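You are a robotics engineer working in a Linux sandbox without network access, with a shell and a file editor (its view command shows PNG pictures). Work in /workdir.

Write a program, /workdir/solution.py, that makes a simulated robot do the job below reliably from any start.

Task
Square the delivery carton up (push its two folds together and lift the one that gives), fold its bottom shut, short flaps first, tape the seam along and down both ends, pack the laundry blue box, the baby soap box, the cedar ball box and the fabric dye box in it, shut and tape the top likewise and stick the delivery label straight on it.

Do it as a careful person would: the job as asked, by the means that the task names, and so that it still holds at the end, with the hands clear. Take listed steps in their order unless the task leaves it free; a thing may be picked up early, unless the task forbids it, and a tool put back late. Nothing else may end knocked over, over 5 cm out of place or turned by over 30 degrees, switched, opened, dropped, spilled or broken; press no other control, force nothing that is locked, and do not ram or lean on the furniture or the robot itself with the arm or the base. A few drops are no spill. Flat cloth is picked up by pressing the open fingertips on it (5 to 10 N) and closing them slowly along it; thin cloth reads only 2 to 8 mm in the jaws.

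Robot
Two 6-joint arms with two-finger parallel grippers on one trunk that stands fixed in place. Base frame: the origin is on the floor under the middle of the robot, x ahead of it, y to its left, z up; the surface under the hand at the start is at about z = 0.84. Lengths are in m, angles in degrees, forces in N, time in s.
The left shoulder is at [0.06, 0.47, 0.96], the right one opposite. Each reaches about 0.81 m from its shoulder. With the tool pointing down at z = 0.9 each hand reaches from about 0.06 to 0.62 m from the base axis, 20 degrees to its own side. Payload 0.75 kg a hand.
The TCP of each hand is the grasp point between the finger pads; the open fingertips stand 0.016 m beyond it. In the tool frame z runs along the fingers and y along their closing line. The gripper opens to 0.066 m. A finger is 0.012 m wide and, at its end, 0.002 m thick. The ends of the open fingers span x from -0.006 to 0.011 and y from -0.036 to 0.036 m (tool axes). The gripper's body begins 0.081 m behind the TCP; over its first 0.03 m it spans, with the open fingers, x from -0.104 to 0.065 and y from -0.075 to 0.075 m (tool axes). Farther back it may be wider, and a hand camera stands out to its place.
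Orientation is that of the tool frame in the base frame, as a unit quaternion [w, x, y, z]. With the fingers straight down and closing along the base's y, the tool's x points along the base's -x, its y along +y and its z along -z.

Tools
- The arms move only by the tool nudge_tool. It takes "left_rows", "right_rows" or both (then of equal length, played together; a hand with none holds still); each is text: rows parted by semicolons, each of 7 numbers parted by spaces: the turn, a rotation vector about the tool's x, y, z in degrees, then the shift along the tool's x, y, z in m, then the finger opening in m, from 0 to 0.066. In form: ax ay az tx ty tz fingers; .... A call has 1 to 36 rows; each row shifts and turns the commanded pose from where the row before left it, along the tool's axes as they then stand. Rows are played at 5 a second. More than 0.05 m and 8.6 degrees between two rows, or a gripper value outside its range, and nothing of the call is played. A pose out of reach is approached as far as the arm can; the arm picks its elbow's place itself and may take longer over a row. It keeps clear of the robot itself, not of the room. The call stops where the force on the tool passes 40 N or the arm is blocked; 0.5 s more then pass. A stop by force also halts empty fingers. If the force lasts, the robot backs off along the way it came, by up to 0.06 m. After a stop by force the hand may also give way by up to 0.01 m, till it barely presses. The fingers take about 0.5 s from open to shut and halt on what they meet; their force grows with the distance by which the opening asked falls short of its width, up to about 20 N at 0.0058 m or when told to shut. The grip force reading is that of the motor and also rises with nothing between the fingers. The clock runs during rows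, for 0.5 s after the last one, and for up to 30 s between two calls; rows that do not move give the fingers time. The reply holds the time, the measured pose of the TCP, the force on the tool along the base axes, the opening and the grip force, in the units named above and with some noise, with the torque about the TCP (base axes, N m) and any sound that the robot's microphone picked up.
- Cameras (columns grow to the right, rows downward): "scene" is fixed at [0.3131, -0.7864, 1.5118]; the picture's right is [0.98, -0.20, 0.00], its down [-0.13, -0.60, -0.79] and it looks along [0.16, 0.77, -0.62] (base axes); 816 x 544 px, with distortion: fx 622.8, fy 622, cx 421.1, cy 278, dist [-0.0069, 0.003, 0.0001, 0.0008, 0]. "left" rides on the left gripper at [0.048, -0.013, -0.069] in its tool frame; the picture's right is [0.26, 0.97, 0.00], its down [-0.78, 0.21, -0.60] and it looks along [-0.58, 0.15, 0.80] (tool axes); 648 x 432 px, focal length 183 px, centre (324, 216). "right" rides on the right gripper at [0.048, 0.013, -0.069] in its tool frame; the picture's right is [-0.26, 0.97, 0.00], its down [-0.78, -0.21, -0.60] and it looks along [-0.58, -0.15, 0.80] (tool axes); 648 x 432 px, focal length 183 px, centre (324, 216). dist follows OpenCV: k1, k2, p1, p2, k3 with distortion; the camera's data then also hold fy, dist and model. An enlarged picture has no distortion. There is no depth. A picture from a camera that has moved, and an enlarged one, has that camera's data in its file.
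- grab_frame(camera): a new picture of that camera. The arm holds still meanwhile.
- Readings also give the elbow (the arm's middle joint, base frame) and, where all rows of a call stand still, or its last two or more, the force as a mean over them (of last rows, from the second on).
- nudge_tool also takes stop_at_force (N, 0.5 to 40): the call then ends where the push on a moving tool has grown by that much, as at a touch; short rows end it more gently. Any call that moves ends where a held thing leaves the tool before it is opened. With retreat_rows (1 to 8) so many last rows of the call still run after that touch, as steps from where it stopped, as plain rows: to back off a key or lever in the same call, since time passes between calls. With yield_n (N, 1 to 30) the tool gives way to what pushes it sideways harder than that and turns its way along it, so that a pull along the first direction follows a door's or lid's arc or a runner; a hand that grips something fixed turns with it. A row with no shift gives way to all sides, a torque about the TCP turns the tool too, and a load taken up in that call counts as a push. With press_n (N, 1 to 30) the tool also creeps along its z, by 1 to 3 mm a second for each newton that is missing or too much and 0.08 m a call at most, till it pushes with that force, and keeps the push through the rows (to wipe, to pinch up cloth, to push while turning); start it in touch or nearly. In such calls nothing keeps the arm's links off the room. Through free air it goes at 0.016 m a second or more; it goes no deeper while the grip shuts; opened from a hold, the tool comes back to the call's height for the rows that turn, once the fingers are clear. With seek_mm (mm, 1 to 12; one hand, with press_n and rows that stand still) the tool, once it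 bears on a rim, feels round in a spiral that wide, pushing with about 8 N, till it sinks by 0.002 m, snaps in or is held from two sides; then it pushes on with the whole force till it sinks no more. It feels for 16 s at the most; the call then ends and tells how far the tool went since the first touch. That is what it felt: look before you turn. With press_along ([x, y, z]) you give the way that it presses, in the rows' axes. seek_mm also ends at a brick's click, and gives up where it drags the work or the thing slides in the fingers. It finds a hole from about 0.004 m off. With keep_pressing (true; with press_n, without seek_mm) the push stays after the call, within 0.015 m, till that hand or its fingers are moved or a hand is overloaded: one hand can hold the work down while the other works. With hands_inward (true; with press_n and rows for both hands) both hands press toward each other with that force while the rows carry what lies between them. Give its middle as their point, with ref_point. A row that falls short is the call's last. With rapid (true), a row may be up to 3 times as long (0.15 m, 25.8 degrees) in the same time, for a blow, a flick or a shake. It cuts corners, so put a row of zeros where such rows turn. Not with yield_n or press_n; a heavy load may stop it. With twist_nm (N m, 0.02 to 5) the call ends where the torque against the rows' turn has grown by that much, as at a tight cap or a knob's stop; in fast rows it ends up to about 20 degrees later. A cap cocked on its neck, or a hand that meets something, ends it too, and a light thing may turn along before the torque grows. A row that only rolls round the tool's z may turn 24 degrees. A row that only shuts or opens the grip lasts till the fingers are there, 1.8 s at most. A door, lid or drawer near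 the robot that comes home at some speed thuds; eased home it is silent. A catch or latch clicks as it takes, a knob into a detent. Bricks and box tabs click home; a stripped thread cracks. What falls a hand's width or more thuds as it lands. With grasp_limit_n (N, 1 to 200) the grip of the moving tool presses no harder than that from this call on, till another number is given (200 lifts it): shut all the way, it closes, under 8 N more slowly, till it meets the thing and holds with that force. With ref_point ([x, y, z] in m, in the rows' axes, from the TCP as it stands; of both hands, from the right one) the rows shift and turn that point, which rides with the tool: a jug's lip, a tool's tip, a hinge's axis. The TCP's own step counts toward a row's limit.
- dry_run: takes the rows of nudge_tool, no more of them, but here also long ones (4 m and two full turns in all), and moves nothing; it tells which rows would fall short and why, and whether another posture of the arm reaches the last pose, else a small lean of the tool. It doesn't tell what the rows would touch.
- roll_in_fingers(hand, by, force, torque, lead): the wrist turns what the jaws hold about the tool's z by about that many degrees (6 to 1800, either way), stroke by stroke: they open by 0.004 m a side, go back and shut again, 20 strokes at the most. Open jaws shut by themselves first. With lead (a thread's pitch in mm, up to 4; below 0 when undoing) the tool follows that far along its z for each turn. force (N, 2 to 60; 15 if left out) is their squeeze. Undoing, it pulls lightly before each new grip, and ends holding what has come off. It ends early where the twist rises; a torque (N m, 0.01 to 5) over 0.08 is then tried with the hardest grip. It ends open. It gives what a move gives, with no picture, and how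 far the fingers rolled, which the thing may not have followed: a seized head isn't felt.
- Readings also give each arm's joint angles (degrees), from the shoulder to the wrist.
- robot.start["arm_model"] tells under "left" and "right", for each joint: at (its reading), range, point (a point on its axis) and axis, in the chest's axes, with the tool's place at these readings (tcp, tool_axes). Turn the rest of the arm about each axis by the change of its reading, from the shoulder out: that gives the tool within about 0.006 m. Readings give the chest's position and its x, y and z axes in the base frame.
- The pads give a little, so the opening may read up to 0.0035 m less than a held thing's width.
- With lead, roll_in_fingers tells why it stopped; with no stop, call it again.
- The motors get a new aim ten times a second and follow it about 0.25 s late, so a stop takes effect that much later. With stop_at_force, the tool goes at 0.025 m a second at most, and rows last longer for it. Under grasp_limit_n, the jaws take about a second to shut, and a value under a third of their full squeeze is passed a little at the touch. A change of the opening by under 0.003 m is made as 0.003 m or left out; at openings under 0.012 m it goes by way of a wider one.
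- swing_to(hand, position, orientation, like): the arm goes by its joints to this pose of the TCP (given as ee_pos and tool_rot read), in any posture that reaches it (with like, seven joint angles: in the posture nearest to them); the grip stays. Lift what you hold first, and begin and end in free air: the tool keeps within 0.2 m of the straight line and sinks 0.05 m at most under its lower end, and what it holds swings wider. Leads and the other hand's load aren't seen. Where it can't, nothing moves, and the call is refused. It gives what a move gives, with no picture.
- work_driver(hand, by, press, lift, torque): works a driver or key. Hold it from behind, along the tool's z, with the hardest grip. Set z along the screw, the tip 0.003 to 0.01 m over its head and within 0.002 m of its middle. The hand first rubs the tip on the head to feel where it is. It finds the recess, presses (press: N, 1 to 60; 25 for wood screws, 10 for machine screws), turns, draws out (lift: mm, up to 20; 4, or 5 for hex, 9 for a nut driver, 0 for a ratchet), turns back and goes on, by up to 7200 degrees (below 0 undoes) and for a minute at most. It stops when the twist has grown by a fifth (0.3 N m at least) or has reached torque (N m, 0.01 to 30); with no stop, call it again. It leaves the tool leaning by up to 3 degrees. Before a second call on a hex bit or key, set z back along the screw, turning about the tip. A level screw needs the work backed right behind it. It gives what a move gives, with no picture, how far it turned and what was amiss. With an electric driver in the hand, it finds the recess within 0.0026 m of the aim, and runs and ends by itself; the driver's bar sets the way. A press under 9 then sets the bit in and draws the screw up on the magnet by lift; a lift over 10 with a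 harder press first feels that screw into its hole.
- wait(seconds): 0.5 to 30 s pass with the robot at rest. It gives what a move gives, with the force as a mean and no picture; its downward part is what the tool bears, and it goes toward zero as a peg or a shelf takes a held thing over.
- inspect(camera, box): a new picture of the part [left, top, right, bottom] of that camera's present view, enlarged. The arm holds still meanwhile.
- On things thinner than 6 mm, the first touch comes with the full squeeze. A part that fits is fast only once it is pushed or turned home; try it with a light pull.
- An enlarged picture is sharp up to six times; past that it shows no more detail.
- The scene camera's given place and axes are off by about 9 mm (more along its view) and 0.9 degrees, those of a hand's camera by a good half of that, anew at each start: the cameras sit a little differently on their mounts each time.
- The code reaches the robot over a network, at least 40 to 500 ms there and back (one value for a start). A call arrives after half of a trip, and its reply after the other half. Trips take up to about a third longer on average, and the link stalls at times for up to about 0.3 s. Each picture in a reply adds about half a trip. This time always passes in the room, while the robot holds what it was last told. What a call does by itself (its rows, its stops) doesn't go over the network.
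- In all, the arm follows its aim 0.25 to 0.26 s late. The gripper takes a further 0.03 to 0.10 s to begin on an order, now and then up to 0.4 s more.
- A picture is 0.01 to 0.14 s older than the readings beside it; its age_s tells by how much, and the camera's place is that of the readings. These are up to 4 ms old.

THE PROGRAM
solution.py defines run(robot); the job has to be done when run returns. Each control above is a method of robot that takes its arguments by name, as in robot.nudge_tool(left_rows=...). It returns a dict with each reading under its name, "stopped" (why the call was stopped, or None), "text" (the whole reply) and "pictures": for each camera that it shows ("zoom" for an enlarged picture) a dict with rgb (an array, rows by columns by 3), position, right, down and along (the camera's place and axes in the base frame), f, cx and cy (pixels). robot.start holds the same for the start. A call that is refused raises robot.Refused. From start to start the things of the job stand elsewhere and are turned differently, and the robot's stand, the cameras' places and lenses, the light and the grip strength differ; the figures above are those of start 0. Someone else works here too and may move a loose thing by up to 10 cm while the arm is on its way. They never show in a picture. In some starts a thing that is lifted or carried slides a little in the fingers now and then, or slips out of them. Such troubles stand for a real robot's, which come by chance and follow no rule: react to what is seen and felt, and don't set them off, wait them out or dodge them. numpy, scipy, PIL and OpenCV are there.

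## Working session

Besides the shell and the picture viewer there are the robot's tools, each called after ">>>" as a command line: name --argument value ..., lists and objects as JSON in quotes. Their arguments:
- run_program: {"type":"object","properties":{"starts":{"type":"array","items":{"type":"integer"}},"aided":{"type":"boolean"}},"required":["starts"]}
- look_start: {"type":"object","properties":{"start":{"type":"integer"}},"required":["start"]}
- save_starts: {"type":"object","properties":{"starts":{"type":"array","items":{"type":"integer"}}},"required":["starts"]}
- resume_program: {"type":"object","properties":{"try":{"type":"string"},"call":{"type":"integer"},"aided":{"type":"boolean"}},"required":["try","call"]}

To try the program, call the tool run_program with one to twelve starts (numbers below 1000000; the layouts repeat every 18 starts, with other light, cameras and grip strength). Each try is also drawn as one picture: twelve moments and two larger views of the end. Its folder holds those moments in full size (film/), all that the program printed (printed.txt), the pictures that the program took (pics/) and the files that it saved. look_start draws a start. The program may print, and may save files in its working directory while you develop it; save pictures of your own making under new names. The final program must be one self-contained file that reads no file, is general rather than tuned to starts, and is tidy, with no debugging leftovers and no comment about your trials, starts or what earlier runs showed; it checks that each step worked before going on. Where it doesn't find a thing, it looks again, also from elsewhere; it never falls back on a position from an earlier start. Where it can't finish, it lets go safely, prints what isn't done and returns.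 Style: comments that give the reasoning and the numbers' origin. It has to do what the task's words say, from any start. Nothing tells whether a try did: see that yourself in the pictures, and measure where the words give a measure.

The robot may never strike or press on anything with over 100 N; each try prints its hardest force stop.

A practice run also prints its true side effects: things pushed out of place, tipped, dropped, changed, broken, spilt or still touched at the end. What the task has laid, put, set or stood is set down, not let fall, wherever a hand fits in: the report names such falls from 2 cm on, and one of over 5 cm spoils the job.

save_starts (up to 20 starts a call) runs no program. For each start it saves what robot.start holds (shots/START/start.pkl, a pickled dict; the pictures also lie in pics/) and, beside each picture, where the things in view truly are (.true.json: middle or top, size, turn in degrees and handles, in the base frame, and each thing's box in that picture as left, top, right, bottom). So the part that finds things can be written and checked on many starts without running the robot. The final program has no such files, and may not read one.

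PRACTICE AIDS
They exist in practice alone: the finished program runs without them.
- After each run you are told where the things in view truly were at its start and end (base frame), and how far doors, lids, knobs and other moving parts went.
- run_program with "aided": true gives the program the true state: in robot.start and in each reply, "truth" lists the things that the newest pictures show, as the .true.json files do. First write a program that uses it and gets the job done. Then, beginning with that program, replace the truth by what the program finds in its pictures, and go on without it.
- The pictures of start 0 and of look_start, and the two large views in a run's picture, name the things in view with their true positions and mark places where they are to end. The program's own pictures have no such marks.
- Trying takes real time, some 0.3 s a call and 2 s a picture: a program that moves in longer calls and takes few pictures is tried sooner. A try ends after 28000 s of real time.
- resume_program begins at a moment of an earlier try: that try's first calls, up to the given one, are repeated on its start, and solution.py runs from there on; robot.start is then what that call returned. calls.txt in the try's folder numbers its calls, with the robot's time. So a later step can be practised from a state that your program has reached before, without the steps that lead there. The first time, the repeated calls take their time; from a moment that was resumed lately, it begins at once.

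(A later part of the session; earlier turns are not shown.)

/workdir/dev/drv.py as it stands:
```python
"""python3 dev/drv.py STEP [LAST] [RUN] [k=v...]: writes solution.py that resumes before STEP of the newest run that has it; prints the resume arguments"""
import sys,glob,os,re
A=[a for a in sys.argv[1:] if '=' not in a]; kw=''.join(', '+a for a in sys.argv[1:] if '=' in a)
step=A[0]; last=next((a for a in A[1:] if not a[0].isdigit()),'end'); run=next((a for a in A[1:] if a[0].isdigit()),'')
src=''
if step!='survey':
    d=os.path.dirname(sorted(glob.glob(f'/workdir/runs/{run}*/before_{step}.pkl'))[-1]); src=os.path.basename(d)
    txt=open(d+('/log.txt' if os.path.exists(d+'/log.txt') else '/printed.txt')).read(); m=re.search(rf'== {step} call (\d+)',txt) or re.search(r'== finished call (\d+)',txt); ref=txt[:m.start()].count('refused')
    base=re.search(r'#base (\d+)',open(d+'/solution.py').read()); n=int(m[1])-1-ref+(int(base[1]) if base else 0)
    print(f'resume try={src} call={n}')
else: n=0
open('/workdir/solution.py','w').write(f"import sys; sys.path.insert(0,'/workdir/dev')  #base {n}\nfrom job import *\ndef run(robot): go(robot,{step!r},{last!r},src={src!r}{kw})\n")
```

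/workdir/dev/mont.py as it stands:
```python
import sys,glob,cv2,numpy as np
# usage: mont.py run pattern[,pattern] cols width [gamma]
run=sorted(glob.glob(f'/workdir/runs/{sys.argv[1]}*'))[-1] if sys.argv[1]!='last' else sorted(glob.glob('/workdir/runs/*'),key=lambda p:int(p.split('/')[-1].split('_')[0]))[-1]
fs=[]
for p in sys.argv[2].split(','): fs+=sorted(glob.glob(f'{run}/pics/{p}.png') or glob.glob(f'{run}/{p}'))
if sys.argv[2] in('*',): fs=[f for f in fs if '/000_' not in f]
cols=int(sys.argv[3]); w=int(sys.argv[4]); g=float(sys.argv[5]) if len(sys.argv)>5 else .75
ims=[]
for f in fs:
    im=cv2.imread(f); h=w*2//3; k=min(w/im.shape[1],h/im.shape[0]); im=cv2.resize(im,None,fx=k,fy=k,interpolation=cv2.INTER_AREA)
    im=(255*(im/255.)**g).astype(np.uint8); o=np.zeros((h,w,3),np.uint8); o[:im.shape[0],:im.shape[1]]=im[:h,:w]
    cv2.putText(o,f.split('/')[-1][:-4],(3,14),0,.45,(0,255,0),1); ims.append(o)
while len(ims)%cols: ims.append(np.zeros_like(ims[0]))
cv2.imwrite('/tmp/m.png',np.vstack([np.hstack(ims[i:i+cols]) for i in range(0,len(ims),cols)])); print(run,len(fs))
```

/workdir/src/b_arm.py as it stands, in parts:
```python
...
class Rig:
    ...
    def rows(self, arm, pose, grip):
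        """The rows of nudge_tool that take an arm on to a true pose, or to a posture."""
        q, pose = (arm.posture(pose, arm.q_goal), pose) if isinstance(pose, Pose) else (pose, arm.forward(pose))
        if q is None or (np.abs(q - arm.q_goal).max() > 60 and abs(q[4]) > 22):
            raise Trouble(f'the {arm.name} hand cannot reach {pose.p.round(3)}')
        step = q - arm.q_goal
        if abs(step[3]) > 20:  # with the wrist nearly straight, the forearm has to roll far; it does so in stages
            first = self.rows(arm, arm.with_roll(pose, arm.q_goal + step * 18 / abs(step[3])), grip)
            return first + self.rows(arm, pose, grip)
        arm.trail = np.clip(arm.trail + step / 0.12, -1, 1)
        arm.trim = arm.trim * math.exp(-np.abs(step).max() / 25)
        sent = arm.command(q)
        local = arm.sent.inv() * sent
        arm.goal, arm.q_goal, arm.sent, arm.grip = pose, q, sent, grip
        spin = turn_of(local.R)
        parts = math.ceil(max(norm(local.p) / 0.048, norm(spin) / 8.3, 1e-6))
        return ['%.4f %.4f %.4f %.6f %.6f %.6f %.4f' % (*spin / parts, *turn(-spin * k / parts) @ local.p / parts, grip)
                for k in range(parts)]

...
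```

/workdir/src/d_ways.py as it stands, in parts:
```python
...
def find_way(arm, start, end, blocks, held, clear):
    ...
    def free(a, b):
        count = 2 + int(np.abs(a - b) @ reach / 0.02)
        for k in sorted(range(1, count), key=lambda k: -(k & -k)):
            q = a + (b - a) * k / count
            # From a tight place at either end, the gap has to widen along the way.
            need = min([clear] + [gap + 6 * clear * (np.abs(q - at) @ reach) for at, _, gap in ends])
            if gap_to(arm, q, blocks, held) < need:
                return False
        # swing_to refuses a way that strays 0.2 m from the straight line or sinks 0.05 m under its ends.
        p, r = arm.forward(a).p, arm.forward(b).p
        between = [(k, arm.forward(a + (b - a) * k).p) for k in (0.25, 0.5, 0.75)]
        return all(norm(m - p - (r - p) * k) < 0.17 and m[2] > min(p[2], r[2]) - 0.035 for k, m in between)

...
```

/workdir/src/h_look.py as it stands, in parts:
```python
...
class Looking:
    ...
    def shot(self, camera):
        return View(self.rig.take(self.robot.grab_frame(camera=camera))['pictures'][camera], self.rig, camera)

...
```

```bash
cd /workdir; tail -32 runs/155_start4054/calls.txt | tr '\n' ';'; echo; tail -150 runs/155_start4059/calls.txt | sed 's/nudge_tool/n/; s/grab_frame/g/; s/swing_to/s/; s/ s / /' | tr '\n' ';'; echo; ls runs/155_start4059/pics | grep png | tail -62 | sed 's/.png//' | paste -sd' '; cat src/d_ways.py; sed -n 40,93p src/o_turn.py; sed -n 44,82p src/p_pack.py
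```

```text
340 528.5 s nudge_tool;341 529.4 s nudge_tool;342 530.9 s nudge_tool;343 531.7 s nudge_tool;344 533.8 s nudge_tool;345 536.4 s nudge_tool;346 539.0 s swing_to;347 540.4 s swing_to;348 540.5 s grab_frame;349 540.8 s grab_frame;350 541.0 s grab_frame;351 543.3 s swing_to;352 545.0 s nudge_tool;353 545.9 s nudge_tool;354 546.7 s nudge_tool;355 547.6 s nudge_tool;356 549.2 s nudge_tool;357 552.7 s nudge_tool;358 554.2 s nudge_tool;359 555.2 s swing_to;360 555.3 s grab_frame;361 556.9 s nudge_tool;362 558.2 s nudge_tool;363 560.2 s nudge_tool;364 563.7 s nudge_tool;365 565.8 s nudge_tool;366 567.2 s nudge_tool;367 568.3 s swing_to;368 568.5 s grab_frame;369 569.9 s swing_to;370 572.5 s swing_to;371 574.2 s swing_to;
409 623.5 s;410 626.4 s;411 626.5 g;412 628.2 n;413 629.6 s;414 631.7 s;415 633.6 s;416 634.9 s;417 635.0 g;418 635.1 g;419 637.4 s;420 638.6 s;421 638.8 g;422 639.0 g;423 639.1 g;424 640.5 n;425 641.4 n;426 642.2 n;427 643.4 n;428 647.1 n;429 657.7 wait;430 659.9 n;431 661.3 s;432 661.4 g;433 662.9 s;434 663.0 g;435 663.2 g;436 665.6 n;437 667.1 s;438 669.6 s;439 670.7 s;440 673.7 s;441 674.9 s;442 675.9 n;443 680.2 n;444 681.4 n;445 683.4 n;446 684.7 s;447 687.6 s;448 687.7 g;449 689.4 n;450 690.9 s;451 693.0 s;452 694.8 s;453 696.1 s;454 696.3 g;455 696.5 g;456 698.8 s;457 700.0 s;458 700.1 g;459 700.3 g;460 700.5 g;461 701.8 n;462 702.8 n;463 704.0 n;464 707.8 n;465 718.4 wait;466 720.6 n;467 722.0 s;468 722.1 g;469 723.6 s;470 723.7 g;471 723.9 g;472 726.5 n;473 727.9 s;474 730.4 s;475 731.5 s;476 734.7 s;477 735.9 s;478 736.9 n;479 737.7 n;480 742.8 n;481 744.0 n;482 746.0 n;483 747.3 s;484 750.2 s;485 750.3 g;486 752.0 n;487 754.1 s;488 756.6 s;489 757.9 s;490 758.0 g;491 758.2 g;492 760.4 s;493 761.7 s;494 761.9 g;495 762.0 g;496 762.2 g;497 763.6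 n;498 764.4 n;499 765.3 n;500 766.5 n;501 770.2 n;502 780.8 wait;503 783.0 n;504 784.3 s;505 784.6 g;506 786.2 s;507 786.3 g;508 786.5 g;509 791.4 s;510 791.5 g;511 793.2 s;512 793.3 g;513 793.5 g;514 801.3 s;515 801.5 g;516 804.0 s;517 804.1 g;518 804.3 g;519 813.6 s;520 813.7 g;521 815.6 s;522 815.7 g;523 817.6 n;524 818.4 n;525 819.9 n;526 820.7 n;527 823.0 n;528 825.6 n;529 828.1 s;530 829.9 s;531 830.0 g;532 830.1 g;533 830.3 g;534 832.4 s;535 834.0 n;536 834.8 n;537 835.6 n;538 836.4 n;539 838.0 n;540 840.6 n;541 842.1 n;542 843.0 s;543 843.1 g;544 844.8 s;545 845.0 g;546 846.9 s;547 847.0 g;548 848.5 n;549 849.8 n;550 851.8 n;551 854.9 n;552 856.9 n;553 858.3 n;554 859.8 s;555 859.9 g;556 861.3 s;557 863.9 s;558 865.6 s;
370_right 371_scene 390_left 394_right 395_scene 396_left 397_right 398_scene 401_left 402_right 403_scene 409_left 411_right 412_scene 415_left 416_right 417_scene 423_left 425_right 426_scene 442_left 449_right 450_scene 453_left 454_right 455_scene 464_left 466_right 467_scene 480_left 486_right 487_scene 490_left 491_right 492_scene 500_left 502_right 503_scene 517_left 522_right 523_scene 526_left 527_right 528_scene 537_left 539_right 540_scene 542_left 544_right 545_scene 547_left 549_right 550_scene 552_right 554_right 563_left 564_left 565_scene 575_right 577_right 579_right 587_right
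from c_things import *
# ---------------------------------------------------------------- ways through the room


def gap_to(arm, q, blocks, held=(), opening=None):
    """How near the arm, and the points it holds (tool axes), come to any of the blocks."""
    joints, tool = arm.frames(q)
    elbow, wrist = joints[2][0], joints[4][0]
    apart = distances(np.array([tool.p, wrist, (elbow + wrist) / 2]), blocks).min(1)
    near = blocks[apart < (0.35 if len(held) else 0.2)]
    if not len(near):
        return 0.06
    hand = np.concatenate([arm.points(tool, opening), tool(np.reshape(held, (-1, 3)))])
    # The forearm and the wrist count as a chain of balls.
    chain = np.concatenate([np.linspace(elbow, wrist, 9), np.linspace(wrist, tool.ahead(-0.13).p, 3)])
    radius = np.r_[[0.05], [0.035] * 5, [0.05] * 4, 0.04, 0.035]
    return min(distances(hand, near).min(), (distances(chain, near) - radius).min(), 0.06)


def find_way(arm, start, end, blocks, held, clear):
    """Joint postures from start to end, such that the straight joint moves between them are free."""
    ends = [(q, arm.forward(q), min(clear, gap_to(arm, q, blocks, held) - 0.003)) for q in (start, end)]
    farthest = max([REACH] + [arm.stretch(pose) + 0.002 for _, pose, _ in ends])
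    reach = vec(0.6, 0.6, 0.45, 0.2, 0.22, 0.11) * math.pi / 180  # how far a degree of each joint moves the hand

    def free(a, b):
        count = 2 + int(np.abs(a - b) @ reach / 0.02)
        for k in sorted(range(1, count), key=lambda k: -(k & -k)):
            q = a + (b - a) * k / count
            # From a tight place at either end, the gap has to widen along the way.
            need = min([clear] + [gap + 6 * clear * (np.abs(q - at) @ reach) for at, _, gap in ends])
            if gap_to(arm, q, blocks, held) < need:
                return False
        # swing_to refuses a way that strays 0.2 m from the straight line or sinks 0.05 m under its ends.
        p, r = arm.forward(a).p, arm.forward(b).p
        between = [(k, arm.forward(a + (b - a) * k).p) for k in (0.25, 0.5, 0.75)]
        return all(norm(m - p - (r - p) * k) < 0.17 and m[2] > min(p[2], r[2]) - 0.035 for k, m in between)

    if free(start, end):
        return [end]
    # Postures drawn back and up from each end, then ever more scattered ones, are tried as stations.
    random = np.random.default_rng(round(clear * 1000))
    trees = [[(start, [])], [(end, [])]]
    for attempt in range(400):
        side = attempt % 2
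        root, path = trees[side][random.integers(len(trees[side])) if attempt > 12 else 0]
        pose = arm.forward(root)
        if attempt < 12:
            back, up = ((0.06, 0.06), (0, 0.1), (0.1, 0), (0.1, 0.15), (0, 0.22), (0.2, 0.2))[attempt // 2]
            q = arm.posture(pose.ahead(-back) + up * Z, root)
        else:
            q = arm.posture(pose + random.normal(0, 0.07, 3) + 0.05 * Z, root)
            if q is not None and attempt % 4 > 1:
                q = q + (trees[1 - side][0][0] - q) * vec(1, 0, 0, 1, 1, 1) * random.random(6)
        if (q is None or len(path) > 2 or arm.stretch(arm.forward(q)) > farthest
                or gap_to(arm, q, blocks, held) < clear or not free(root, q)):
            continue
        trees[side].append((q, path + [q]))
        for other, rest in sorted(trees[1 - side], key=lambda node: len(node[1]))[:8]:
            if free(q, other):
                first, second = (path + [q], rest) if side == 0 else (rest, path + [q])
                return first + second[::-1] + [end]
    return None


def travel(rig, arm, pose, blocks, like=None, held=()):
    """Bring the hand to a pose in free air, round the blocks and the other arm."""
    other = rig.arms[arm is rig.left]
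    blocks = np.concatenate([blocks, other.solid(other.q)])
    postures = arm.postures(pose, 2.0)
    if like is not None:
        postures = sorted(postures, key=lambda q: np.abs(q - like).sum())[:1]
    postures.sort(key=lambda q: np.abs(q - arm.q).sum())
    for clear, end in itertools.product((0.025, 0.015, 0.008, 0.004), postures):
        way = find_way(arm, arm.q, end, blocks, held, clear)
        if way:
            for q in way:
                rig.swing(arm, q)
            return
    raise Trouble(f'the {arm.name} hand has no free way to {pose.p.round(3)}')
        rig.move({arm: [arm.pressing(hand(arm, slants[arm], at), at.R @ vec(-arm.side * force, 0, force / 8))
                        for at, force in stations] for arm in rig.arms}, speed=0.03, spin=12)
        rig.move({arm: hand(arm, slants[arm], way[-1], 0.03) for arm in rig.arms}, speed=0.06)
        carton.pose = way[-1]

    def is_turned(self):
        """The carton has the same outline either way up. So what counts is that the taped seam is no longer on top."""
        if self.carton.flaps[BOTTOM].min() < 45:
            return False
        unturned = Carton(self.carton.pose + Z * (HINGE[0] + FLAP - LID), 90, [[0] * 4, [90] * 4])
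        contrast = tape_contrast(self.shots('left', 'right', 'scene'), unturned, 0)
        if (contrast > 0.12).sum() > 0.7 * len(contrast):
            self.carton = unturned
        return self.carton is not unturned

    def turn_over(self, place):
        """Hold the taped carton between both hands by its end walls, roll it over, and set it down at `place`.

        The hands are 150 mm across and have to clear the table both before and after, which is 180 mm apart in the
        carton's axes. So the jaws are upright, and the axis lies midway between the two."""
        carton, rig = self.carton, self.rig
        pivot = vec(0, 0, (LID - HINGE[0] - FLAP) / 2)

        def hand(arm, axis, roll, out=0.0):
            seam = heading(axis.R[:, 0])
            toward = seam + 180 if arm is self.left else min(seam, max(carton.seam, WRIST_LIMIT))
            return tip(axis((arm.side * (END + out), 0, 0)), aim(toward, 0, 90 - roll * arm.side))

        def squeezing(axis, roll, force=9.0):
            return {arm: arm.pressing(hand(arm, axis, roll), -axis.R[:, 0] * arm.side * force) for arm in rig.arms}

        def bear(stations, speed):
            ways = [squeezing(*station) for station in stations]
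            rig.move({arm: [way[arm] for way in ways] for arm in rig.arms}, speed=speed, spin=25)

        start = Pose(carton.pose(pivot), rot_z(carton.seam))
        end = Pose(vec(*place.p[:2], TABLE + LID - pivot[2]), place.R)
        for arm, like in ((self.right, vec(0, 45, 85, 70, 110, -45)), (self.left, vec(-65, 35, 110, -10, -55, 95))):
            self.travel(arm, hand(arm, start, 0, 0.03) + 0.025 * Z, 0.032, like)
        self.carton_stays()
        rig.move({arm: hand(arm, start, 0, 0.012) for arm in rig.arms}, speed=0.06)
        rig.settle(*rig.arms)
        rig.move({arm: hand(arm, start, 0) for arm in rig.arms}, speed=0.03)
        bear([(start, 0, force) for force in (3, 6, 9)], 0.03)
        bear([(start + height * Z, 0) for height in (0.015, 0.03, 0.045)], 0.05)
        self.carton = Carton(Pose(vec(*place.p[:2], TABLE + LID), place.R), 90, [[90] * 4, [0] * 4])
        bear([(start + 0.045 * Z, roll) for roll in range(5, 181, 5)], 0.08)
        # With the jaws upright again, the carton can turn between them as on hinges.
        bear([(start.toward(end, share) + 0.045 * Z, 180) for share in np.linspace(0, 1, 7)[1:]], 0.06)
        bear([(end + height * Z, 180) for height in (0.03, 0.015, 0.006, 0)], 0.03)
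        bear([(end, 180, force) for force in (6, 3, 0)], 0.03)
        rig.move({arm: hand(arm, end, 180, 0.012) + 0.003 * Z for arm in rig.arms}, speed=0.06)
        for arm in rig.arms:
            self.draw_back(arm)

class Packing:
    def spread_long_flaps(self):
        """The hand is as wide as the carton, so both long flaps are bent outward first, at once for balance.

        A finger's edge lies across each flap's rim and presses toward the crease, so that friction holds it there."""
        carton, rig, left, right = self.carton, self.rig, self.left, self.right

        def at(arm, angle, share, dip):
            if arm is left:
                flap, R, edge = carton.flap(FAR, angle), aim(carton.seam - 207, dip), vec(0.0155, -0.035, -0.008)
            else:
                flap, R, edge = carton.flap(NEAR, angle), aim(carton.seam - 90, 58), vec(0.0155, 0, -0.008)
            pose = Pose(flap((-0.082 * arm.side, FLAP, -CARD / 2)) - R @ edge, R)
            force = flap.R @ vec(0, -np.interp(-angle, (20, 65), (5, 1)), 0.76 * crease_force(-angle))
            return arm.pressing(pose, force * share)

        dip = next((dip for dip in range(50, 32, -3) if left.stretch(at(left, -45, 1, dip)) < REACH), 32)
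        inward = {arm: carton.pose.R[:, 1] * arm.side for arm in rig.arms}
        for arm in (right, left):
            self.travel(arm, at(arm, 0, 0, dip) + 0.025 * Z + 0.004 * inward[arm], OPEN)
        self.carton_stays()
        rig.settle(*rig.arms)
        rig.move({arm: at(arm, 0, 0, dip) + 0.003 * Z for arm in rig.arms}, speed=0.04)
        rig.move({arm: [at(arm, angle, 1, dip) for angle in sweep(0, -58)] for arm in rig.arms}, speed=0.05)
        self.dwell()
        rig.move({arm: [at(arm, angle, 0, dip) + 0.004 * Z for angle in sweep(-58, -30)]
                  + [at(arm, -30, 0, dip) + 0.03 * Z] for arm in rig.arms}, speed=0.08)
        carton.flaps[TOP, [FAR, NEAR]] = SPREAD

    def is_spread(self):
        return self.carton.flaps[TOP, [FAR, NEAR]].max() < SPREAD + 11

    def neighbours(self, box, below=0.006):
        """What stands round a box. The label counts as thick, or it would slip between the points of the hand."""
        label = block((0, 0, 0.003 - below / 2), (*LABEL[:2] + 0.003, 0.006 + below))
        return np.concatenate([self.blocks(without=box), [self.label.pose(label)]])

    def box_grip(self, box, place):
```

View /workdir/runs/155_start4059/film.png

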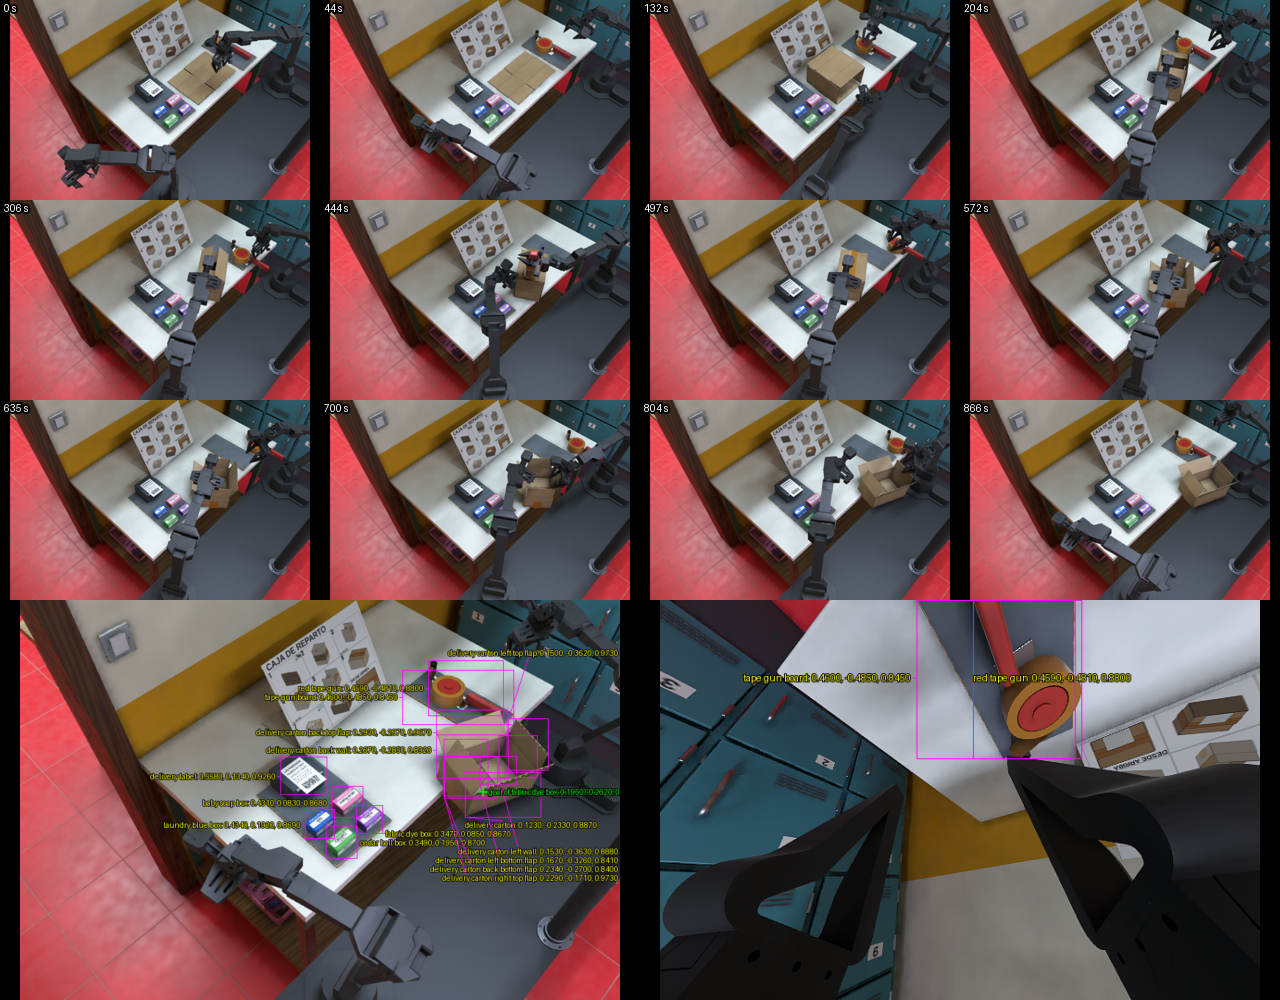

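```bash
cd /workdir; sed -n 355,412p runs/155_start4059/calls.txt | sed 's/nudge_tool/n/; s/grab_frame/g/; s/swing_to/s/; s/ s / /' | tr '\n' ';'; echo; ls runs/155_start4059/pics | grep png | tail -74 | head -14| sed 's/.png//' | paste -sd' '; python3 dev/mont.py 155_start4059 390,394,395,396,397,398,401,402,403,409,411,412 3 520; grep -n "def crease_force" -B3 -A8 src/*.py; grep -n "def pressing" -A12 src/b_arm.py; grep -n "def dwell" -A8 src/*.py
```

```text
355 535.1 n;356 536.5 n;357 537.7 s;358 541.0 s;359 541.2 g;360 542.6 n;361 543.7 s;362 546.6 s;363 546.7 g;364 546.9 g;365 547.6 g;366 547.8 g;367 547.9 g;368 549.4 s;369 550.6 s;370 550.9 g;371 551.1 g;372 551.2 g;373 553.0 n;374 556.2 n;375 566.8 wait;376 569.0 n;377 570.3 s;378 570.5 g;379 571.8 s;380 572.0 g;381 572.1 g;382 577.1 s;383 578.3 s;384 578.4 g;385 578.6 g;386 578.8 g;387 580.5 n;388 584.1 n;389 594.7 wait;390 597.0 n;391 598.4 s;392 598.5 g;393 600.0 s;394 600.1 g;395 600.2 g;396 602.7 n;397 604.1 s;398 606.5 s;399 607.6 s;400 610.8 s;401 612.0 s;402 613.1 n;403 613.9 n;404 614.7 n;405 615.5 n;406 619.0 n;407 620.2 n;408 622.3 n;409 623.5 s;410 626.4 s;411 626.5 g;412 628.2 n;
307_left 308_scene 323_left 324_scene 353_left 357_right 358_scene 359_left 360_right 361_scene 363_right 369_left 370_right 371_scene
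src/m_close.py-6-WRIST_LIMIT = 117  # the level right hand turns no farther left than this, beside the carton
src/m_close.py-7-
src/m_close.py-8-
src/m_close.py:9:def crease_force(bend):
src/m_close.py-10-    """A long crease takes about 7.5 N at 58 mm, once it is bent by 20 degrees; a short one two thirds of that."""
src/m_close.py-11-    return 7.5 * min(max(bend / 20, 0), 1)
src/m_close.py-12-
src/m_close.py-13-
src/m_close.py-14-class Closing:
src/m_close.py-15-    """Folds the flaps of the end that faces up."""
src/m_close.py-16-
src/m_close.py-17-    def fold_short_flaps(self):
167:    def pressing(self, pose, force):
168-        """The pose to aim for so that the fingertips, kept at `pose` by what they touch, push with `force`."""
169-        q = self.posture(pose, self.q_goal)
170-        if q is None:
171-            return pose
172-        at = pose.ahead(TIP).p
173-        return self.forward(q + SAG * vec(*[axis @ np.cross(at - p, force) for p, _, axis in self.frames(q)[0]]))
174-
175-    def points(self, pose, opening=None, fingers=True):
176-        tips = finger_points(self.grip if opening is None else opening)
177-        return pose(np.concatenate([self.body, tips]) if fingers else self.body)
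178-
179-    def limbs(self, q):
src/m_close.py:39:    def dwell(self):
src/m_close.py-40-        """Card that is held bent for ten seconds keeps six tenths of the bend."""
src/m_close.py-41-        self.rig.take(self.robot.wait(seconds=10))
src/m_close.py-42-
src/m_close.py-43-    def crease_short_flaps(self):
src/m_close.py-44-        for wall in (RIGHT, LEFT):
src/m_close.py-45-            bend = self.carton.flaps[TOP, wall]
src/m_close.py-46-            if bend <= CREASED:
src/m_close.py-47-                self.crease_short_flap(wall, 0.015 if bend < 72 else 0.011)Traceback (most recent call last):
  File "/workdir/dev/mont.py", line 14, in <module>
    cv2.imwrite('/tmp/m.png',np.vstack([np.hstack(ims[i:i+cols]) for i in range(0,len(ims),cols)])); print(run,len(fs))
                             ~~~~~~~~~^^^^^^^^^^^^^^^^^^^^^^^^^^^^^^^^^^^^^^^^^^^^^^^^^^^^^^^^^^^^
    return _nx.concatenate(arrs, 0, dtype=dtype, casting=casting)
           ~~~~~~~~~~~~~~~^^^^^^^^^^^^^^^^^^^^^^^^^^^^^^^^^^^^^^^
ValueError: need at least one array to concatenate
```

View /tmp/m.png

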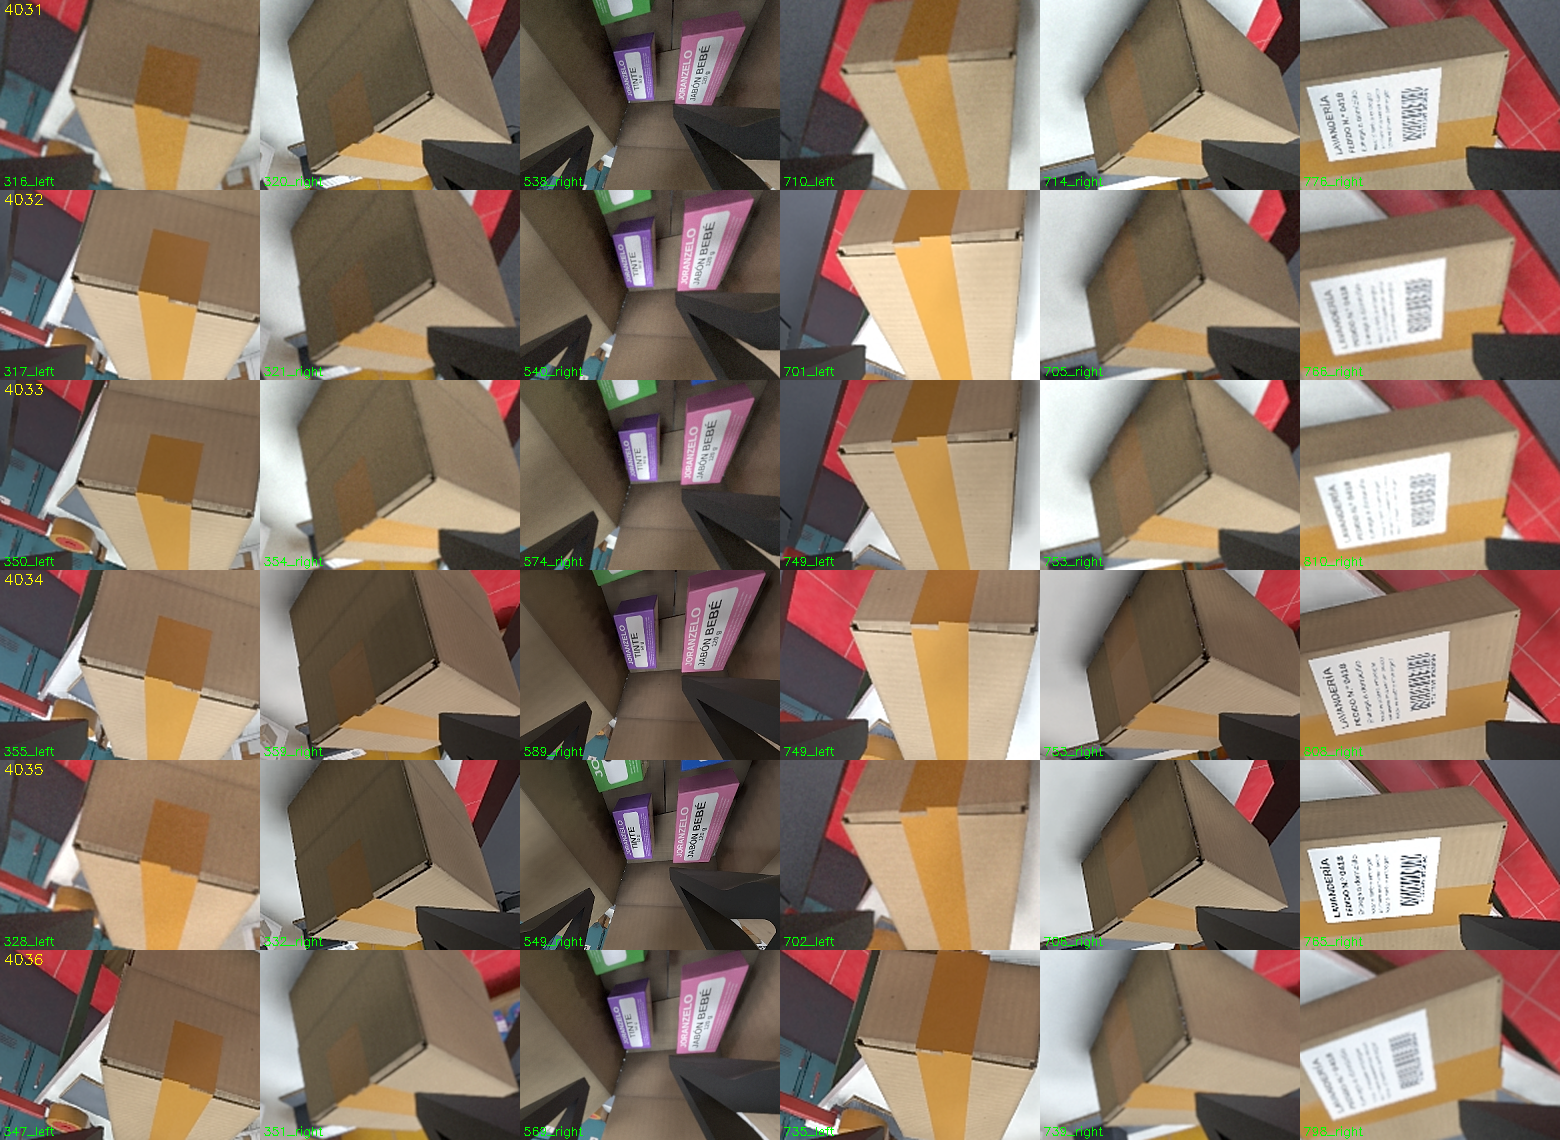

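```bash
cd /workdir; cat dev/mont.py | head -12; python3 dev/drv.py survey spread verbose=True patience=2; cat solution.py
```

```text
import sys,glob,cv2,numpy as np
# usage: mont.py run pattern[,pattern] cols width [gamma]
run=sorted(glob.glob(f'/workdir/runs/{sys.argv[1]}*'))[-1] if sys.argv[1]!='last' else sorted(glob.glob('/workdir/runs/*'),key=lambda p:int(p.split('/')[-1].split('_')[0]))[-1]
fs=[]
for p in sys.argv[2].split(','): fs+=sorted(glob.glob(f'{run}/pics/{p}.png') or glob.glob(f'{run}/{p}'))
if sys.argv[2] in('*',): fs=[f for f in fs if '/000_' not in f]
cols=int(sys.argv[3]); w=int(sys.argv[4]); g=float(sys.argv[5]) if len(sys.argv)>5 else .75
ims=[]
for f in fs:
    im=cv2.imread(f); h=w*2//3; k=min(w/im.shape[1],h/im.shape[0]); im=cv2.resize(im,None,fx=k,fy=k,interpolation=cv2.INTER_AREA)
    im=(255*(im/255.)**g).astype(np.uint8); o=np.zeros((h,w,3),np.uint8); o[:im.shape[0],:im.shape[1]]=im[:h,:w]
    cv2.putText(o,f.split('/')[-1][:-4],(3,14),0,.45,(0,255,0),1); ims.append(o)
import sys; sys.path.insert(0,'/workdir/dev')  #base 0
from job import *
def run(robot): go(robot,'survey','spread',src='', verbose=True, patience=2)
```

>>> run_program --starts '[4059,4054,4051]' --aided true

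```text
start 4059: the program ran to its end; ended at 515 s after 332 calls; force stops 0; side effects: none; picture: runs/156_start4059/film.png
truly, at the start (base frame, m): delivery carton middle [0.445, -0.115, 0.842], turned -90.0 degrees; laundry blue box middle [0.434, 0.192, 0.869], turned -91.0 degrees; delivery carton inside top [0.4, -0.115, 0.918], turned -90.0 degrees; baby soap box middle [0.431, 0.082, 0.868], turned -91.0 degrees; cedar ball box middle [0.349, 0.195, 0.87], turned -91.0 degrees; fabric dye box middle [0.347, 0.085, 0.867], turned -91.0 degrees; delivery label middle [0.558, 0.134, 0.926], turned -91.0 degrees; delivery carton front bottom flap middle [0.356, -0.115, 0.842], turned to 0.0 degrees (shut 90.0, open 0.0); delivery carton left bottom flap middle [0.36, -0.08, 0.848], turned to 0.0 degrees (shut 90.0, open 0.0); delivery carton back bottom flap middle [0.356, -0.265, 0.851], turned to 0.0 degrees (shut 90.0, open 0.0); delivery carton left wall middle [0.445, -0.08, 0.848], turned to 2.0 degrees (shut 90.0, open 0.0); delivery carton back wall middle [0.445, -0.265, 0.851], turned to 178.0 degrees (shut 90.0, open 0.0); delivery carton left top flap middle [0.53, -0.08, 0.848], turned to 0.0 degrees (shut 90.0, open 0.0); delivery carton front top flap middle [0.534, -0.115, 0.842], turned to 0.0 degrees (shut 90.0, open 0.0); delivery carton back top flap middle [0.534, -0.265, 0.851], turned to 0.0 degrees (shut 90.0, open 0.0); goods board middle [0.478, 0.136, 0.845], turned -91.0 degrees
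truly, at the end (base frame, m): delivery carton middle [0.279, -0.182, 0.892], turned 132.0 degrees; laundry blue box middle [0.434, 0.192, 0.869], turned -91.0 degrees; baby soap box middle [0.431, 0.082, 0.868], turned -91.0 degrees; cedar ball box middle [0.349, 0.195, 0.87], turned -91.0 degrees; fabric dye box middle [0.347, 0.085, 0.867], turned -91.0 degrees; delivery label middle [0.558, 0.134, 0.926], turned -91.0 degrees; delivery carton right top flap middle [0.259, -0.046, 0.977], turned to 1.5 degrees (shut 90.0, open 0.0); delivery carton front top flap middle [0.264, -0.197, 0.975], turned to -34.3 degrees (shut 90.0, open 0.0); delivery carton back top flap middle [0.407, -0.058, 0.972], turned to -40.1 degrees (shut 90.0, open 0.0); delivery carton left top flap middle [0.409, -0.21, 0.977], turned to 1.1 degrees (shut 90.0, open 0.0); delivery carton right wall middle [0.259, -0.046, 0.892], turned to 87.4 degrees (shut 90.0, open 0.0); delivery carton back wall middle [0.389, -0.074, 0.892], turned to 92.6 degrees (shut 90.0, open 0.0); delivery carton right bottom flap middle [0.286, -0.073, 0.846], turned to 89.9 degrees (shut 90.0, open 0.0); delivery carton left wall middle [0.41, -0.211, 0.892], turned to 87.4 degrees (shut 90.0, open 0.0); delivery carton back bottom flap middle [0.36, -0.1, 0.842], turned to 90.0 degrees (shut 90.0, open 0.0); delivery carton left bottom flap middle [0.383, -0.184, 0.846], turned to 89.9 degrees (shut 90.0, open 0.0)
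truly, parts that move: delivery carton front bottom flap turns from 90 (shut) to 0 (open) degrees: 0 at the start, -0.1 to 90.4 on the way, 90.2 at the end; delivery carton left bottom flap turns from 90 (shut) to 0 (open) degrees: 0 at the start, 0 to 153 on the way, 89.9 at the end; delivery carton back bottom flap turns from 90 (shut) to 0 (open) degrees: 0 at the start, 0 to 90.3 on the way, 90 at the end; delivery carton left wall turns from 90 (shut) to 0 (open) degrees: 2 at the start, 2 to 132.8 on the way, 87.4 at the end; delivery carton back wall turns from 90 (shut) to 0 (open) degrees: 178 at the start, 47.2 to 178 on the way, 92.6 at the end; delivery carton left top flap turns from 90 (shut) to 0 (open) degrees: 0 at the start, 0 to 1.1 on the way, 1.1 at the end; delivery carton front top flap turns from 90 (shut) to 0 (open) degrees: 0 at the start, -61 to 1.7 on the way, -34.3 at the end; delivery carton back top flap turns from 90 (shut) to 0 (open) degrees: 0 at the start, -70.6 to 4.2 on the way, -40.1 at the end

start 4054: the program ran to its end; ended at 626 s after 400 calls; force stops 0; side effects: none; picture: runs/156_start4054/film.png
truly, at the start (base frame, m): laundry blue box middle [0.535, 0.15, 0.869], turned -90.0 degrees; delivery carton inside top [0.5, -0.165, 0.918], turned -90.0 degrees; baby soap box middle [0.535, 0.04, 0.868], turned -90.0 degrees; cedar ball box middle [0.45, 0.15, 0.87], turned -90.0 degrees; fabric dye box middle [0.45, 0.04, 0.867], turned -90.0 degrees; delivery label middle [0.66, 0.095, 0.926], turned -90.0 degrees; delivery carton front bottom flap middle [0.456, -0.165, 0.842], turned to 0.0 degrees (shut 90.0, open 0.0); delivery carton left bottom flap middle [0.46, -0.13, 0.848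], turned to 0.0 degrees (shut 90.0, open 0.0); delivery carton back bottom flap middle [0.456, -0.315, 0.851], turned to 0.0 degrees (shut 90.0, open 0.0); delivery carton right bottom flap middle [0.46, -0.35, 0.844], turned to -0.0 degrees (shut 90.0, open 0.0); delivery carton left wall middle [0.545, -0.13, 0.848], turned to 2.0 degrees (shut 90.0, open 0.0); delivery carton back wall middle [0.545, -0.315, 0.851], turned to 178.0 degrees (shut 90.0, open 0.0); delivery carton right wall middle [0.545, -0.35, 0.844], turned to 2.0 degrees (shut 90.0, open 0.0); delivery carton left top flap middle [0.63, -0.13, 0.848], turned to 0.0 degrees (shut 90.0, open 0.0); delivery carton front top flap middle [0.634, -0.165, 0.842], turned to 0.0 degrees (shut 90.0, open 0.0); delivery carton back top flap middle [0.634, -0.315, 0.851], turned to 0.0 degrees (shut 90.0, open 0.0)
truly, at the end (base frame, m): delivery carton middle [0.383, -0.226, 0.892], turned 132.0 degrees; laundry blue box middle [0.535, 0.15, 0.869], turned -90.0 degrees; delivery carton inside top [0.44, -0.174, 0.848], turned 132.0 degrees; baby soap box middle [0.535, 0.04, 0.868], turned -90.0 degrees; cedar ball box middle [0.45, 0.15, 0.87], turned -90.0 degrees; fabric dye box middle [0.45, 0.04, 0.867], turned -90.0 degrees; delivery label middle [0.66, 0.095, 0.926], turned -90.0 degrees; delivery carton right top flap middle [0.364, -0.089, 0.977], turned to 1.4 degrees (shut 90.0, open 0.0); delivery carton front top flap middle [0.367, -0.24, 0.975], turned to -33.3 degrees (shut 90.0, open 0.0); delivery carton right wall middle [0.364, -0.089, 0.892], turned to 87.4 degrees (shut 90.0, open 0.0); delivery carton back top flap middle [0.51, -0.104, 0.974], turned to -35.7 degrees (shut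 90.0, open 0.0); delivery carton left top flap middle [0.512, -0.255, 0.977], turned to 1.3 degrees (shut 90.0, open 0.0); delivery carton right bottom flap middle [0.39, -0.116, 0.846], turned to 89.9 degrees (shut 90.0, open 0.0); delivery carton back wall middle [0.493, -0.118, 0.892], turned to 92.6 degrees (shut 90.0, open 0.0); delivery carton front bottom flap middle [0.411, -0.2, 0.842], turned to 90.2 degrees (shut 90.0, open 0.0); delivery carton left wall middle [0.513, -0.255, 0.892], turned to 87.4 degrees (shut 90.0, open 0.0)
truly, parts that move: delivery carton front bottom flap turns from 90 (shut) to 0 (open) degrees: 0 at the start, -0.1 to 90.4 on the way, 90.2 at the end; delivery carton left bottom flap turns from 90 (shut) to 0 (open) degrees: 0 at the start, 0 to 149.3 on the way, 89.9 at the end; delivery carton back bottom flap turns from 90 (shut) to 0 (open) degrees: 0 at the start, 0 to 90.4 on the way, 90 at the end; delivery carton right bottom flap turns from 90 (shut) to 0 (open) degrees: -0 at the start, -0 to 151.7 on the way, 89.9 at the end; delivery carton left wall turns from 90 (shut) to 0 (open) degrees: 2 at the start, 2 to 133.1 on the way, 87.4 at the end; delivery carton back wall turns from 90 (shut) to 0 (open) degrees: 178 at the start, 47 to 178 on the way, 92.6 at the end; delivery carton right wall turns from 90 (shut) to 0 (open) degrees: 2 at the start, 2 to 90.2 on the way, 87.4 at the end; delivery carton left top flap turns from 90 (shut) to 0 (open) degrees: 0 at the start, 0 to 1.3 on the way, 1.3 at the end

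start 4051: the program crashed; ended at 670 s after 325 calls; force stops 0; side effects: pc carton back bottom is still touched; pc carton front bottom is still touched; pc gun is still touched; picture: runs/156_start4051/film.png
truly, at the start (base frame, m): laundry blue box middle [0.427, 0.199, 0.869], turned -90.0 degrees; delivery carton inside top [0.4, -0.115, 0.918], turned -90.0 degrees; baby soap box middle [0.427, 0.089, 0.868], turned -90.0 degrees; cedar ball box middle [0.342, 0.2, 0.87], turned -90.0 degrees; fabric dye box middle [0.342, 0.09, 0.867], turned -90.0 degrees; delivery label middle [0.552, 0.143, 0.926], turned -90.0 degrees; delivery carton left bottom flap middle [0.36, -0.08, 0.848], turned to 0.0 degrees (shut 90.0, open 0.0); delivery carton front bottom flap middle [0.356, -0.115, 0.842], turned to 0.0 degrees (shut 90.0, open 0.0); delivery carton left wall middle [0.445, -0.08, 0.848], turned to 2.0 degrees (shut 90.0, open 0.0); delivery carton back bottom flap middle [0.356, -0.265, 0.851], turned to 0.0 degrees (shut 90.0, open 0.0); delivery carton right bottom flap middle [0.36, -0.3, 0.844], turned to -0.0 degrees (shut 90.0, open 0.0); delivery carton back wall middle [0.445, -0.265, 0.851], turned to 178.0 degrees (shut 90.0, open 0.0); delivery carton left top flap middle [0.53, -0.08, 0.848], turned to 0.0 degrees (shut 90.0, open 0.0); delivery carton front top flap middle [0.534, -0.115, 0.842], turned to 0.0 degrees (shut 90.0, open 0.0); goods board middle [0.472, 0.144, 0.845], turned -90.0 degrees; delivery carton right wall middle [0.445, -0.3, 0.844], turned to 2.0 degrees (shut 90.0, open 0.0)
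truly, at the end (base frame, m): delivery carton middle [0.433, -0.109, 0.966], turned 124.0 degrees; laundry blue box middle [0.427, 0.199, 0.869], turned -90.0 degrees; delivery carton inside top [0.369, -0.152, 1.011], turned 124.0 degrees; cedar ball box middle [0.342, 0.2, 0.87], turned -90.0 degrees; delivery label middle [0.552, 0.143, 0.926], turned -90.0 degrees; delivery carton right bottom flap middle [0.325, -0.089, 1.013], turned to 90.0 degrees (shut 90.0, open 0.0); delivery carton right wall middle [0.305, -0.056, 0.966], turned to 87.4 degrees (shut 90.0, open 0.0); delivery carton back bottom flap middle [0.334, -0.168, 1.017], turned to 90.3 degrees (shut 90.0, open 0.0); delivery carton front bottom flap middle [0.401, -0.13, 1.017], turned to 90.3 degrees (shut 90.0, open 0.0); red tape gun middle [0.523, -0.373, 1.028], turned 123.0 degrees; delivery carton back wall middle [0.302, -0.189, 0.966], turned to 92.6 degrees (shut 90.0, open 0.0); delivery carton left bottom flap middle [0.41, -0.209, 1.013], turned to 90.0 degrees (shut 90.0, open 0.0); delivery carton back top flap middle [0.303, -0.189, 0.878], turned to 1.5 degrees (shut 90.0, open 0.0); delivery carton left wall middle [0.43, -0.242, 0.966], turned to 87.4 degrees (shut 90.0, open 0.0); delivery carton left top flap middle [0.43, -0.242, 0.882], turned to -0.0 degrees (shut 90.0, open 0.0); tape gun board middle [0.463, -0.471, 0.845], turned -95.0 degrees
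truly, parts that move: delivery carton left bottom flap turns from 90 (shut) to 0 (open) degrees: 0 at the start, 0 to 153.5 on the way, 90 at the end; delivery carton front bottom flap turns from 90 (shut) to 0 (open) degrees: 0 at the start, -0.1 to 90.3 on the way, 90.3 at the end; delivery carton left wall turns from 90 (shut) to 0 (open) degrees: 2 at the start, 2 to 132.9 on the way, 87.4 at the end; delivery carton back bottom flap turns from 90 (shut) to 0 (open) degrees: 0 at the start, 0 to 90.3 on the way, 90.3 at the end; delivery carton right bottom flap turns from 90 (shut) to 0 (open) degrees: -0 at the start, -0 to 151.7 on the way, 90 at the end; delivery carton back wall turns from 90 (shut) to 0 (open) degrees: 178 at the start, 47.1 to 178 on the way, 92.6 at the end; delivery carton left top flap turns from 90 (shut) to 0 (open) degrees: 0 at the start, 0 to 0 on the way, -0 at the end; delivery carton front top flap turns from 90 (shut) to 0 (open) degrees: 0 at the start, -2.2 to 1.3 on the way, 0.5 at the end
```

```bash
cd /workdir; for s in 4059 4054; do echo "--- $s"; grep gauge runs/156_start$s/log.txt; grep -n "== turn" -A30 runs/156_start$s/log.txt | cut -c1-150; done; echo --- 4051;  grep -n "== tape" -A60 runs/156_start4051/log.txt | grep -v " dC " | cut -c1-150 | head -40
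```

```text
--- 4059
gauge [7 9 0] 1.1 [[0.9, 0.2, -0.3, 1.4, 2.0, -2.0], [1.0, -0.2, -0.3, 1.0, -3.6, -3.5]]
51:== turn call 285 t=397 made 282
52-[293] see carton 0.79 [381 -161 967] s 123 sh 94 [85 91 86 91] err [-0.7 1.9 0.2] 0.4 1.3 [-5 -1 -4 0]
53-[315] see carton 0.77 [345 -124 892] s 134 sh 90 [2 4 2 0] err [3. -1.6 -0.6] 0.2 2.3 [2 3 1 -1]
54-== spread call 318 t=438 made 315
55-[324] see carton 0.73 [343 -122 892] s 133 sh 90 [1 1 0 2] err [1.5 -0.1 -0.8] -0.4 2.2 [1 0 -1 1]
56-[333] see carton 0.72 [343 -123 892] s 134 sh 89 [-39 3 -34 1] err [1.5 -1. -0.9] 0.2 1.4 [1 1 0 0]
57-== finished call 333 made 330
--- 4054
gauge [1 -1 0] -0.3 [[-1.2, 0.1, -0.0, 2.9, -1.0, 0.4], [-0.3, 0.0, 0.1, 0.2, 0.6, 1.9]]
61:== turn call 351 t=500 made 348
62-[359] see carton 0.68 [444 -170 967] s 117 sh 93 [85 90 86 91] err [-0.4 1. 0.7] -0.0 0.5 [-5 -1 -4 -1]
63-[384] see carton 0.74 [441 -171 892] s 132 sh 89 [2 4 -3 4] err [0.8 -0.7 -0.2] 0.5 2.1 [1 3 -4 2]
64-== spread call 387 t=551 made 384
65-[392] see carton 0.84 [441 -170 892] s 131 sh 89 [1 2 0 3] err [0.6 -0.1 -0.2] -0.2 1.5 [0 1 -1 1]
66-[401] see carton 0.71 [439 -172 892] s 132 sh 89 [-37 3 -34 3] err [0.3 0.1 -0.2] 0.4 1.3 [-1 1 0 1]
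67-== finished call 401 made 398
--- 4051
34:== tape call 172 t=276 made 171
35-[174] see gun 0.86 err [4. 0.2 -0.1] yaw 1.5
36-[176] see gun 0.70 err [3.7 0.7 -0.1] yaw 1.6
37-[187] see gun 0.68 err [3.5 0.4 -0. ] yaw 0.8
38-[189] see gun 0.59 err [1.8 0.9 0. ] yaw 0.5
39-[198] see gun held 0.62 roller err [2 -6 -1] piv -0.8 true -0.0 [-73 18 -54]
40-[202] see carton 0.77 [374 -156 966] s 123 sh 94 [54 91 52 90] err [-0.3 0. -0.1] 0.6 1.3 [0 2 -1 1]
41-[208] see carton 0.39 [374 -154 966] s 124 sh 95 [91 90 77 90] err [-0.6 2.4 -0. ] 0.8 2.7 [1 0 -14 0]
42-! tape the bottom: the carton is no longer under the left hand
43- at call 208 track_carton:295 < gun_has_shifted:138 < tape_first_wall:306 < tape:280 < <lambda>:49 < attempt:84
44-[217] see gun held 0.61 roller err [2 -6 0] piv 0.1 true 0.3 [-73 17 -53]
45-[228] see carton 0.78 [374 -155 966] s 124 sh 94 [56 91 50 90] err [0.2 -0.1 0. ] 0.5 0.9 [3 2 -3 1]
46-! tape the bottom: not yet
47-[230] see gun 0.79 err [3.1 0.1 -0.1] yaw 0.1
48-[232] see gun 0.64 err [2.9 0.3 -0.1] yaw 0.0
49-[240] see gun 0.73 err [2.7 1.1 -0. ] yaw 1.0
50-[242] see gun 0.61 err [1.2 1.3 0. ] yaw 1.1
51-[252] see gun held 0.62 roller err [0 -1 0] piv -0.8 true -0.0 [-71 18 -54]
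52-[256] see carton 0.81 [374 -154 966] s 124 sh 94 [54 91 52 90] err [-0.4 0.3 -0.2] 0.5 1.0 [1 3 -1 1]
53-[264] see carton 0.43 [374 -152 967] s 124 sh 95 [91 90 89 90] err [-0.1 2.3 0.2] 0.8 2.8 [1 0 -1 0]
54-[264] see gun held 0.39 roller err [-2 -1 -4] piv -1.3 true 0.2 [-71 18 -52]
55-[274] see carton 0.38 [368 -147 969] s 123 sh 95 [87 90 87 90] err [-0.5 2. -1.9] 0.4 2.5 [-3 0 -4 0]
56-! tape the bottom: the carton is no longer under the left hand
57- at call 274 track_carton:295 < tape_first_wall:311 < tape:280 < <lambda>:49 < attempt:84
58-[284] see gun held 0.54 roller err [1 -2 0] piv -0.1 true 0.5 [-72 18 -52]
59-[296] see carton 0.79 [375 -153 966] s 124 sh 93 [56 91 51 90] err [0.3 -0.1 -0.1] 0.6 0.8 [2 2 -3 1]
60-! tape the bottom: not yet
61-[298] see gun 0.68 err [3.2 0.4 -0.1] yaw 0.9
62-[300] see gun 0.64 err [1.4 0.7 -0. ] yaw 0.9
63-[310] see gun held 0.64 roller err [1 -1 -2] piv -0.7 true 0.5 [-74 18 -54]
64-[314] see carton 0.82 [374 -153 966] s 124 sh 94 [54 92 52 90] err [-0.5 -0.1 -0.4] 0.6 0.9 [0 3 -1 1]
65-[319] see carton 0.46 [375 -151 966] s 125 sh 95 [91 90 90 90] err [1. 1.8 0. ] 1.9 2.0 [1 0 0 0]
66-[319] see gun held 0.47 roller err [-3 -1 -3] piv -0.9 true 0.1 [-73 17 -52]
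67-[326] see carton 0.32 [373 -150 966] s 124 sh 95 [90 90 89 90] err [-0.8 2.9 -0.4] 0.7 2.8 [0 0 -2 0]
68-! tape the bottom: the carton is no longer under the left hand
69- at call 326 track_carton:295 < tape_first_wall:311 < tape:280 < <lambda>:49 < attempt:84
70-Traceback (most recent call last):
71-
72- File "/workdir/src/z_job.py", line 84, in attempt
73- act()
```

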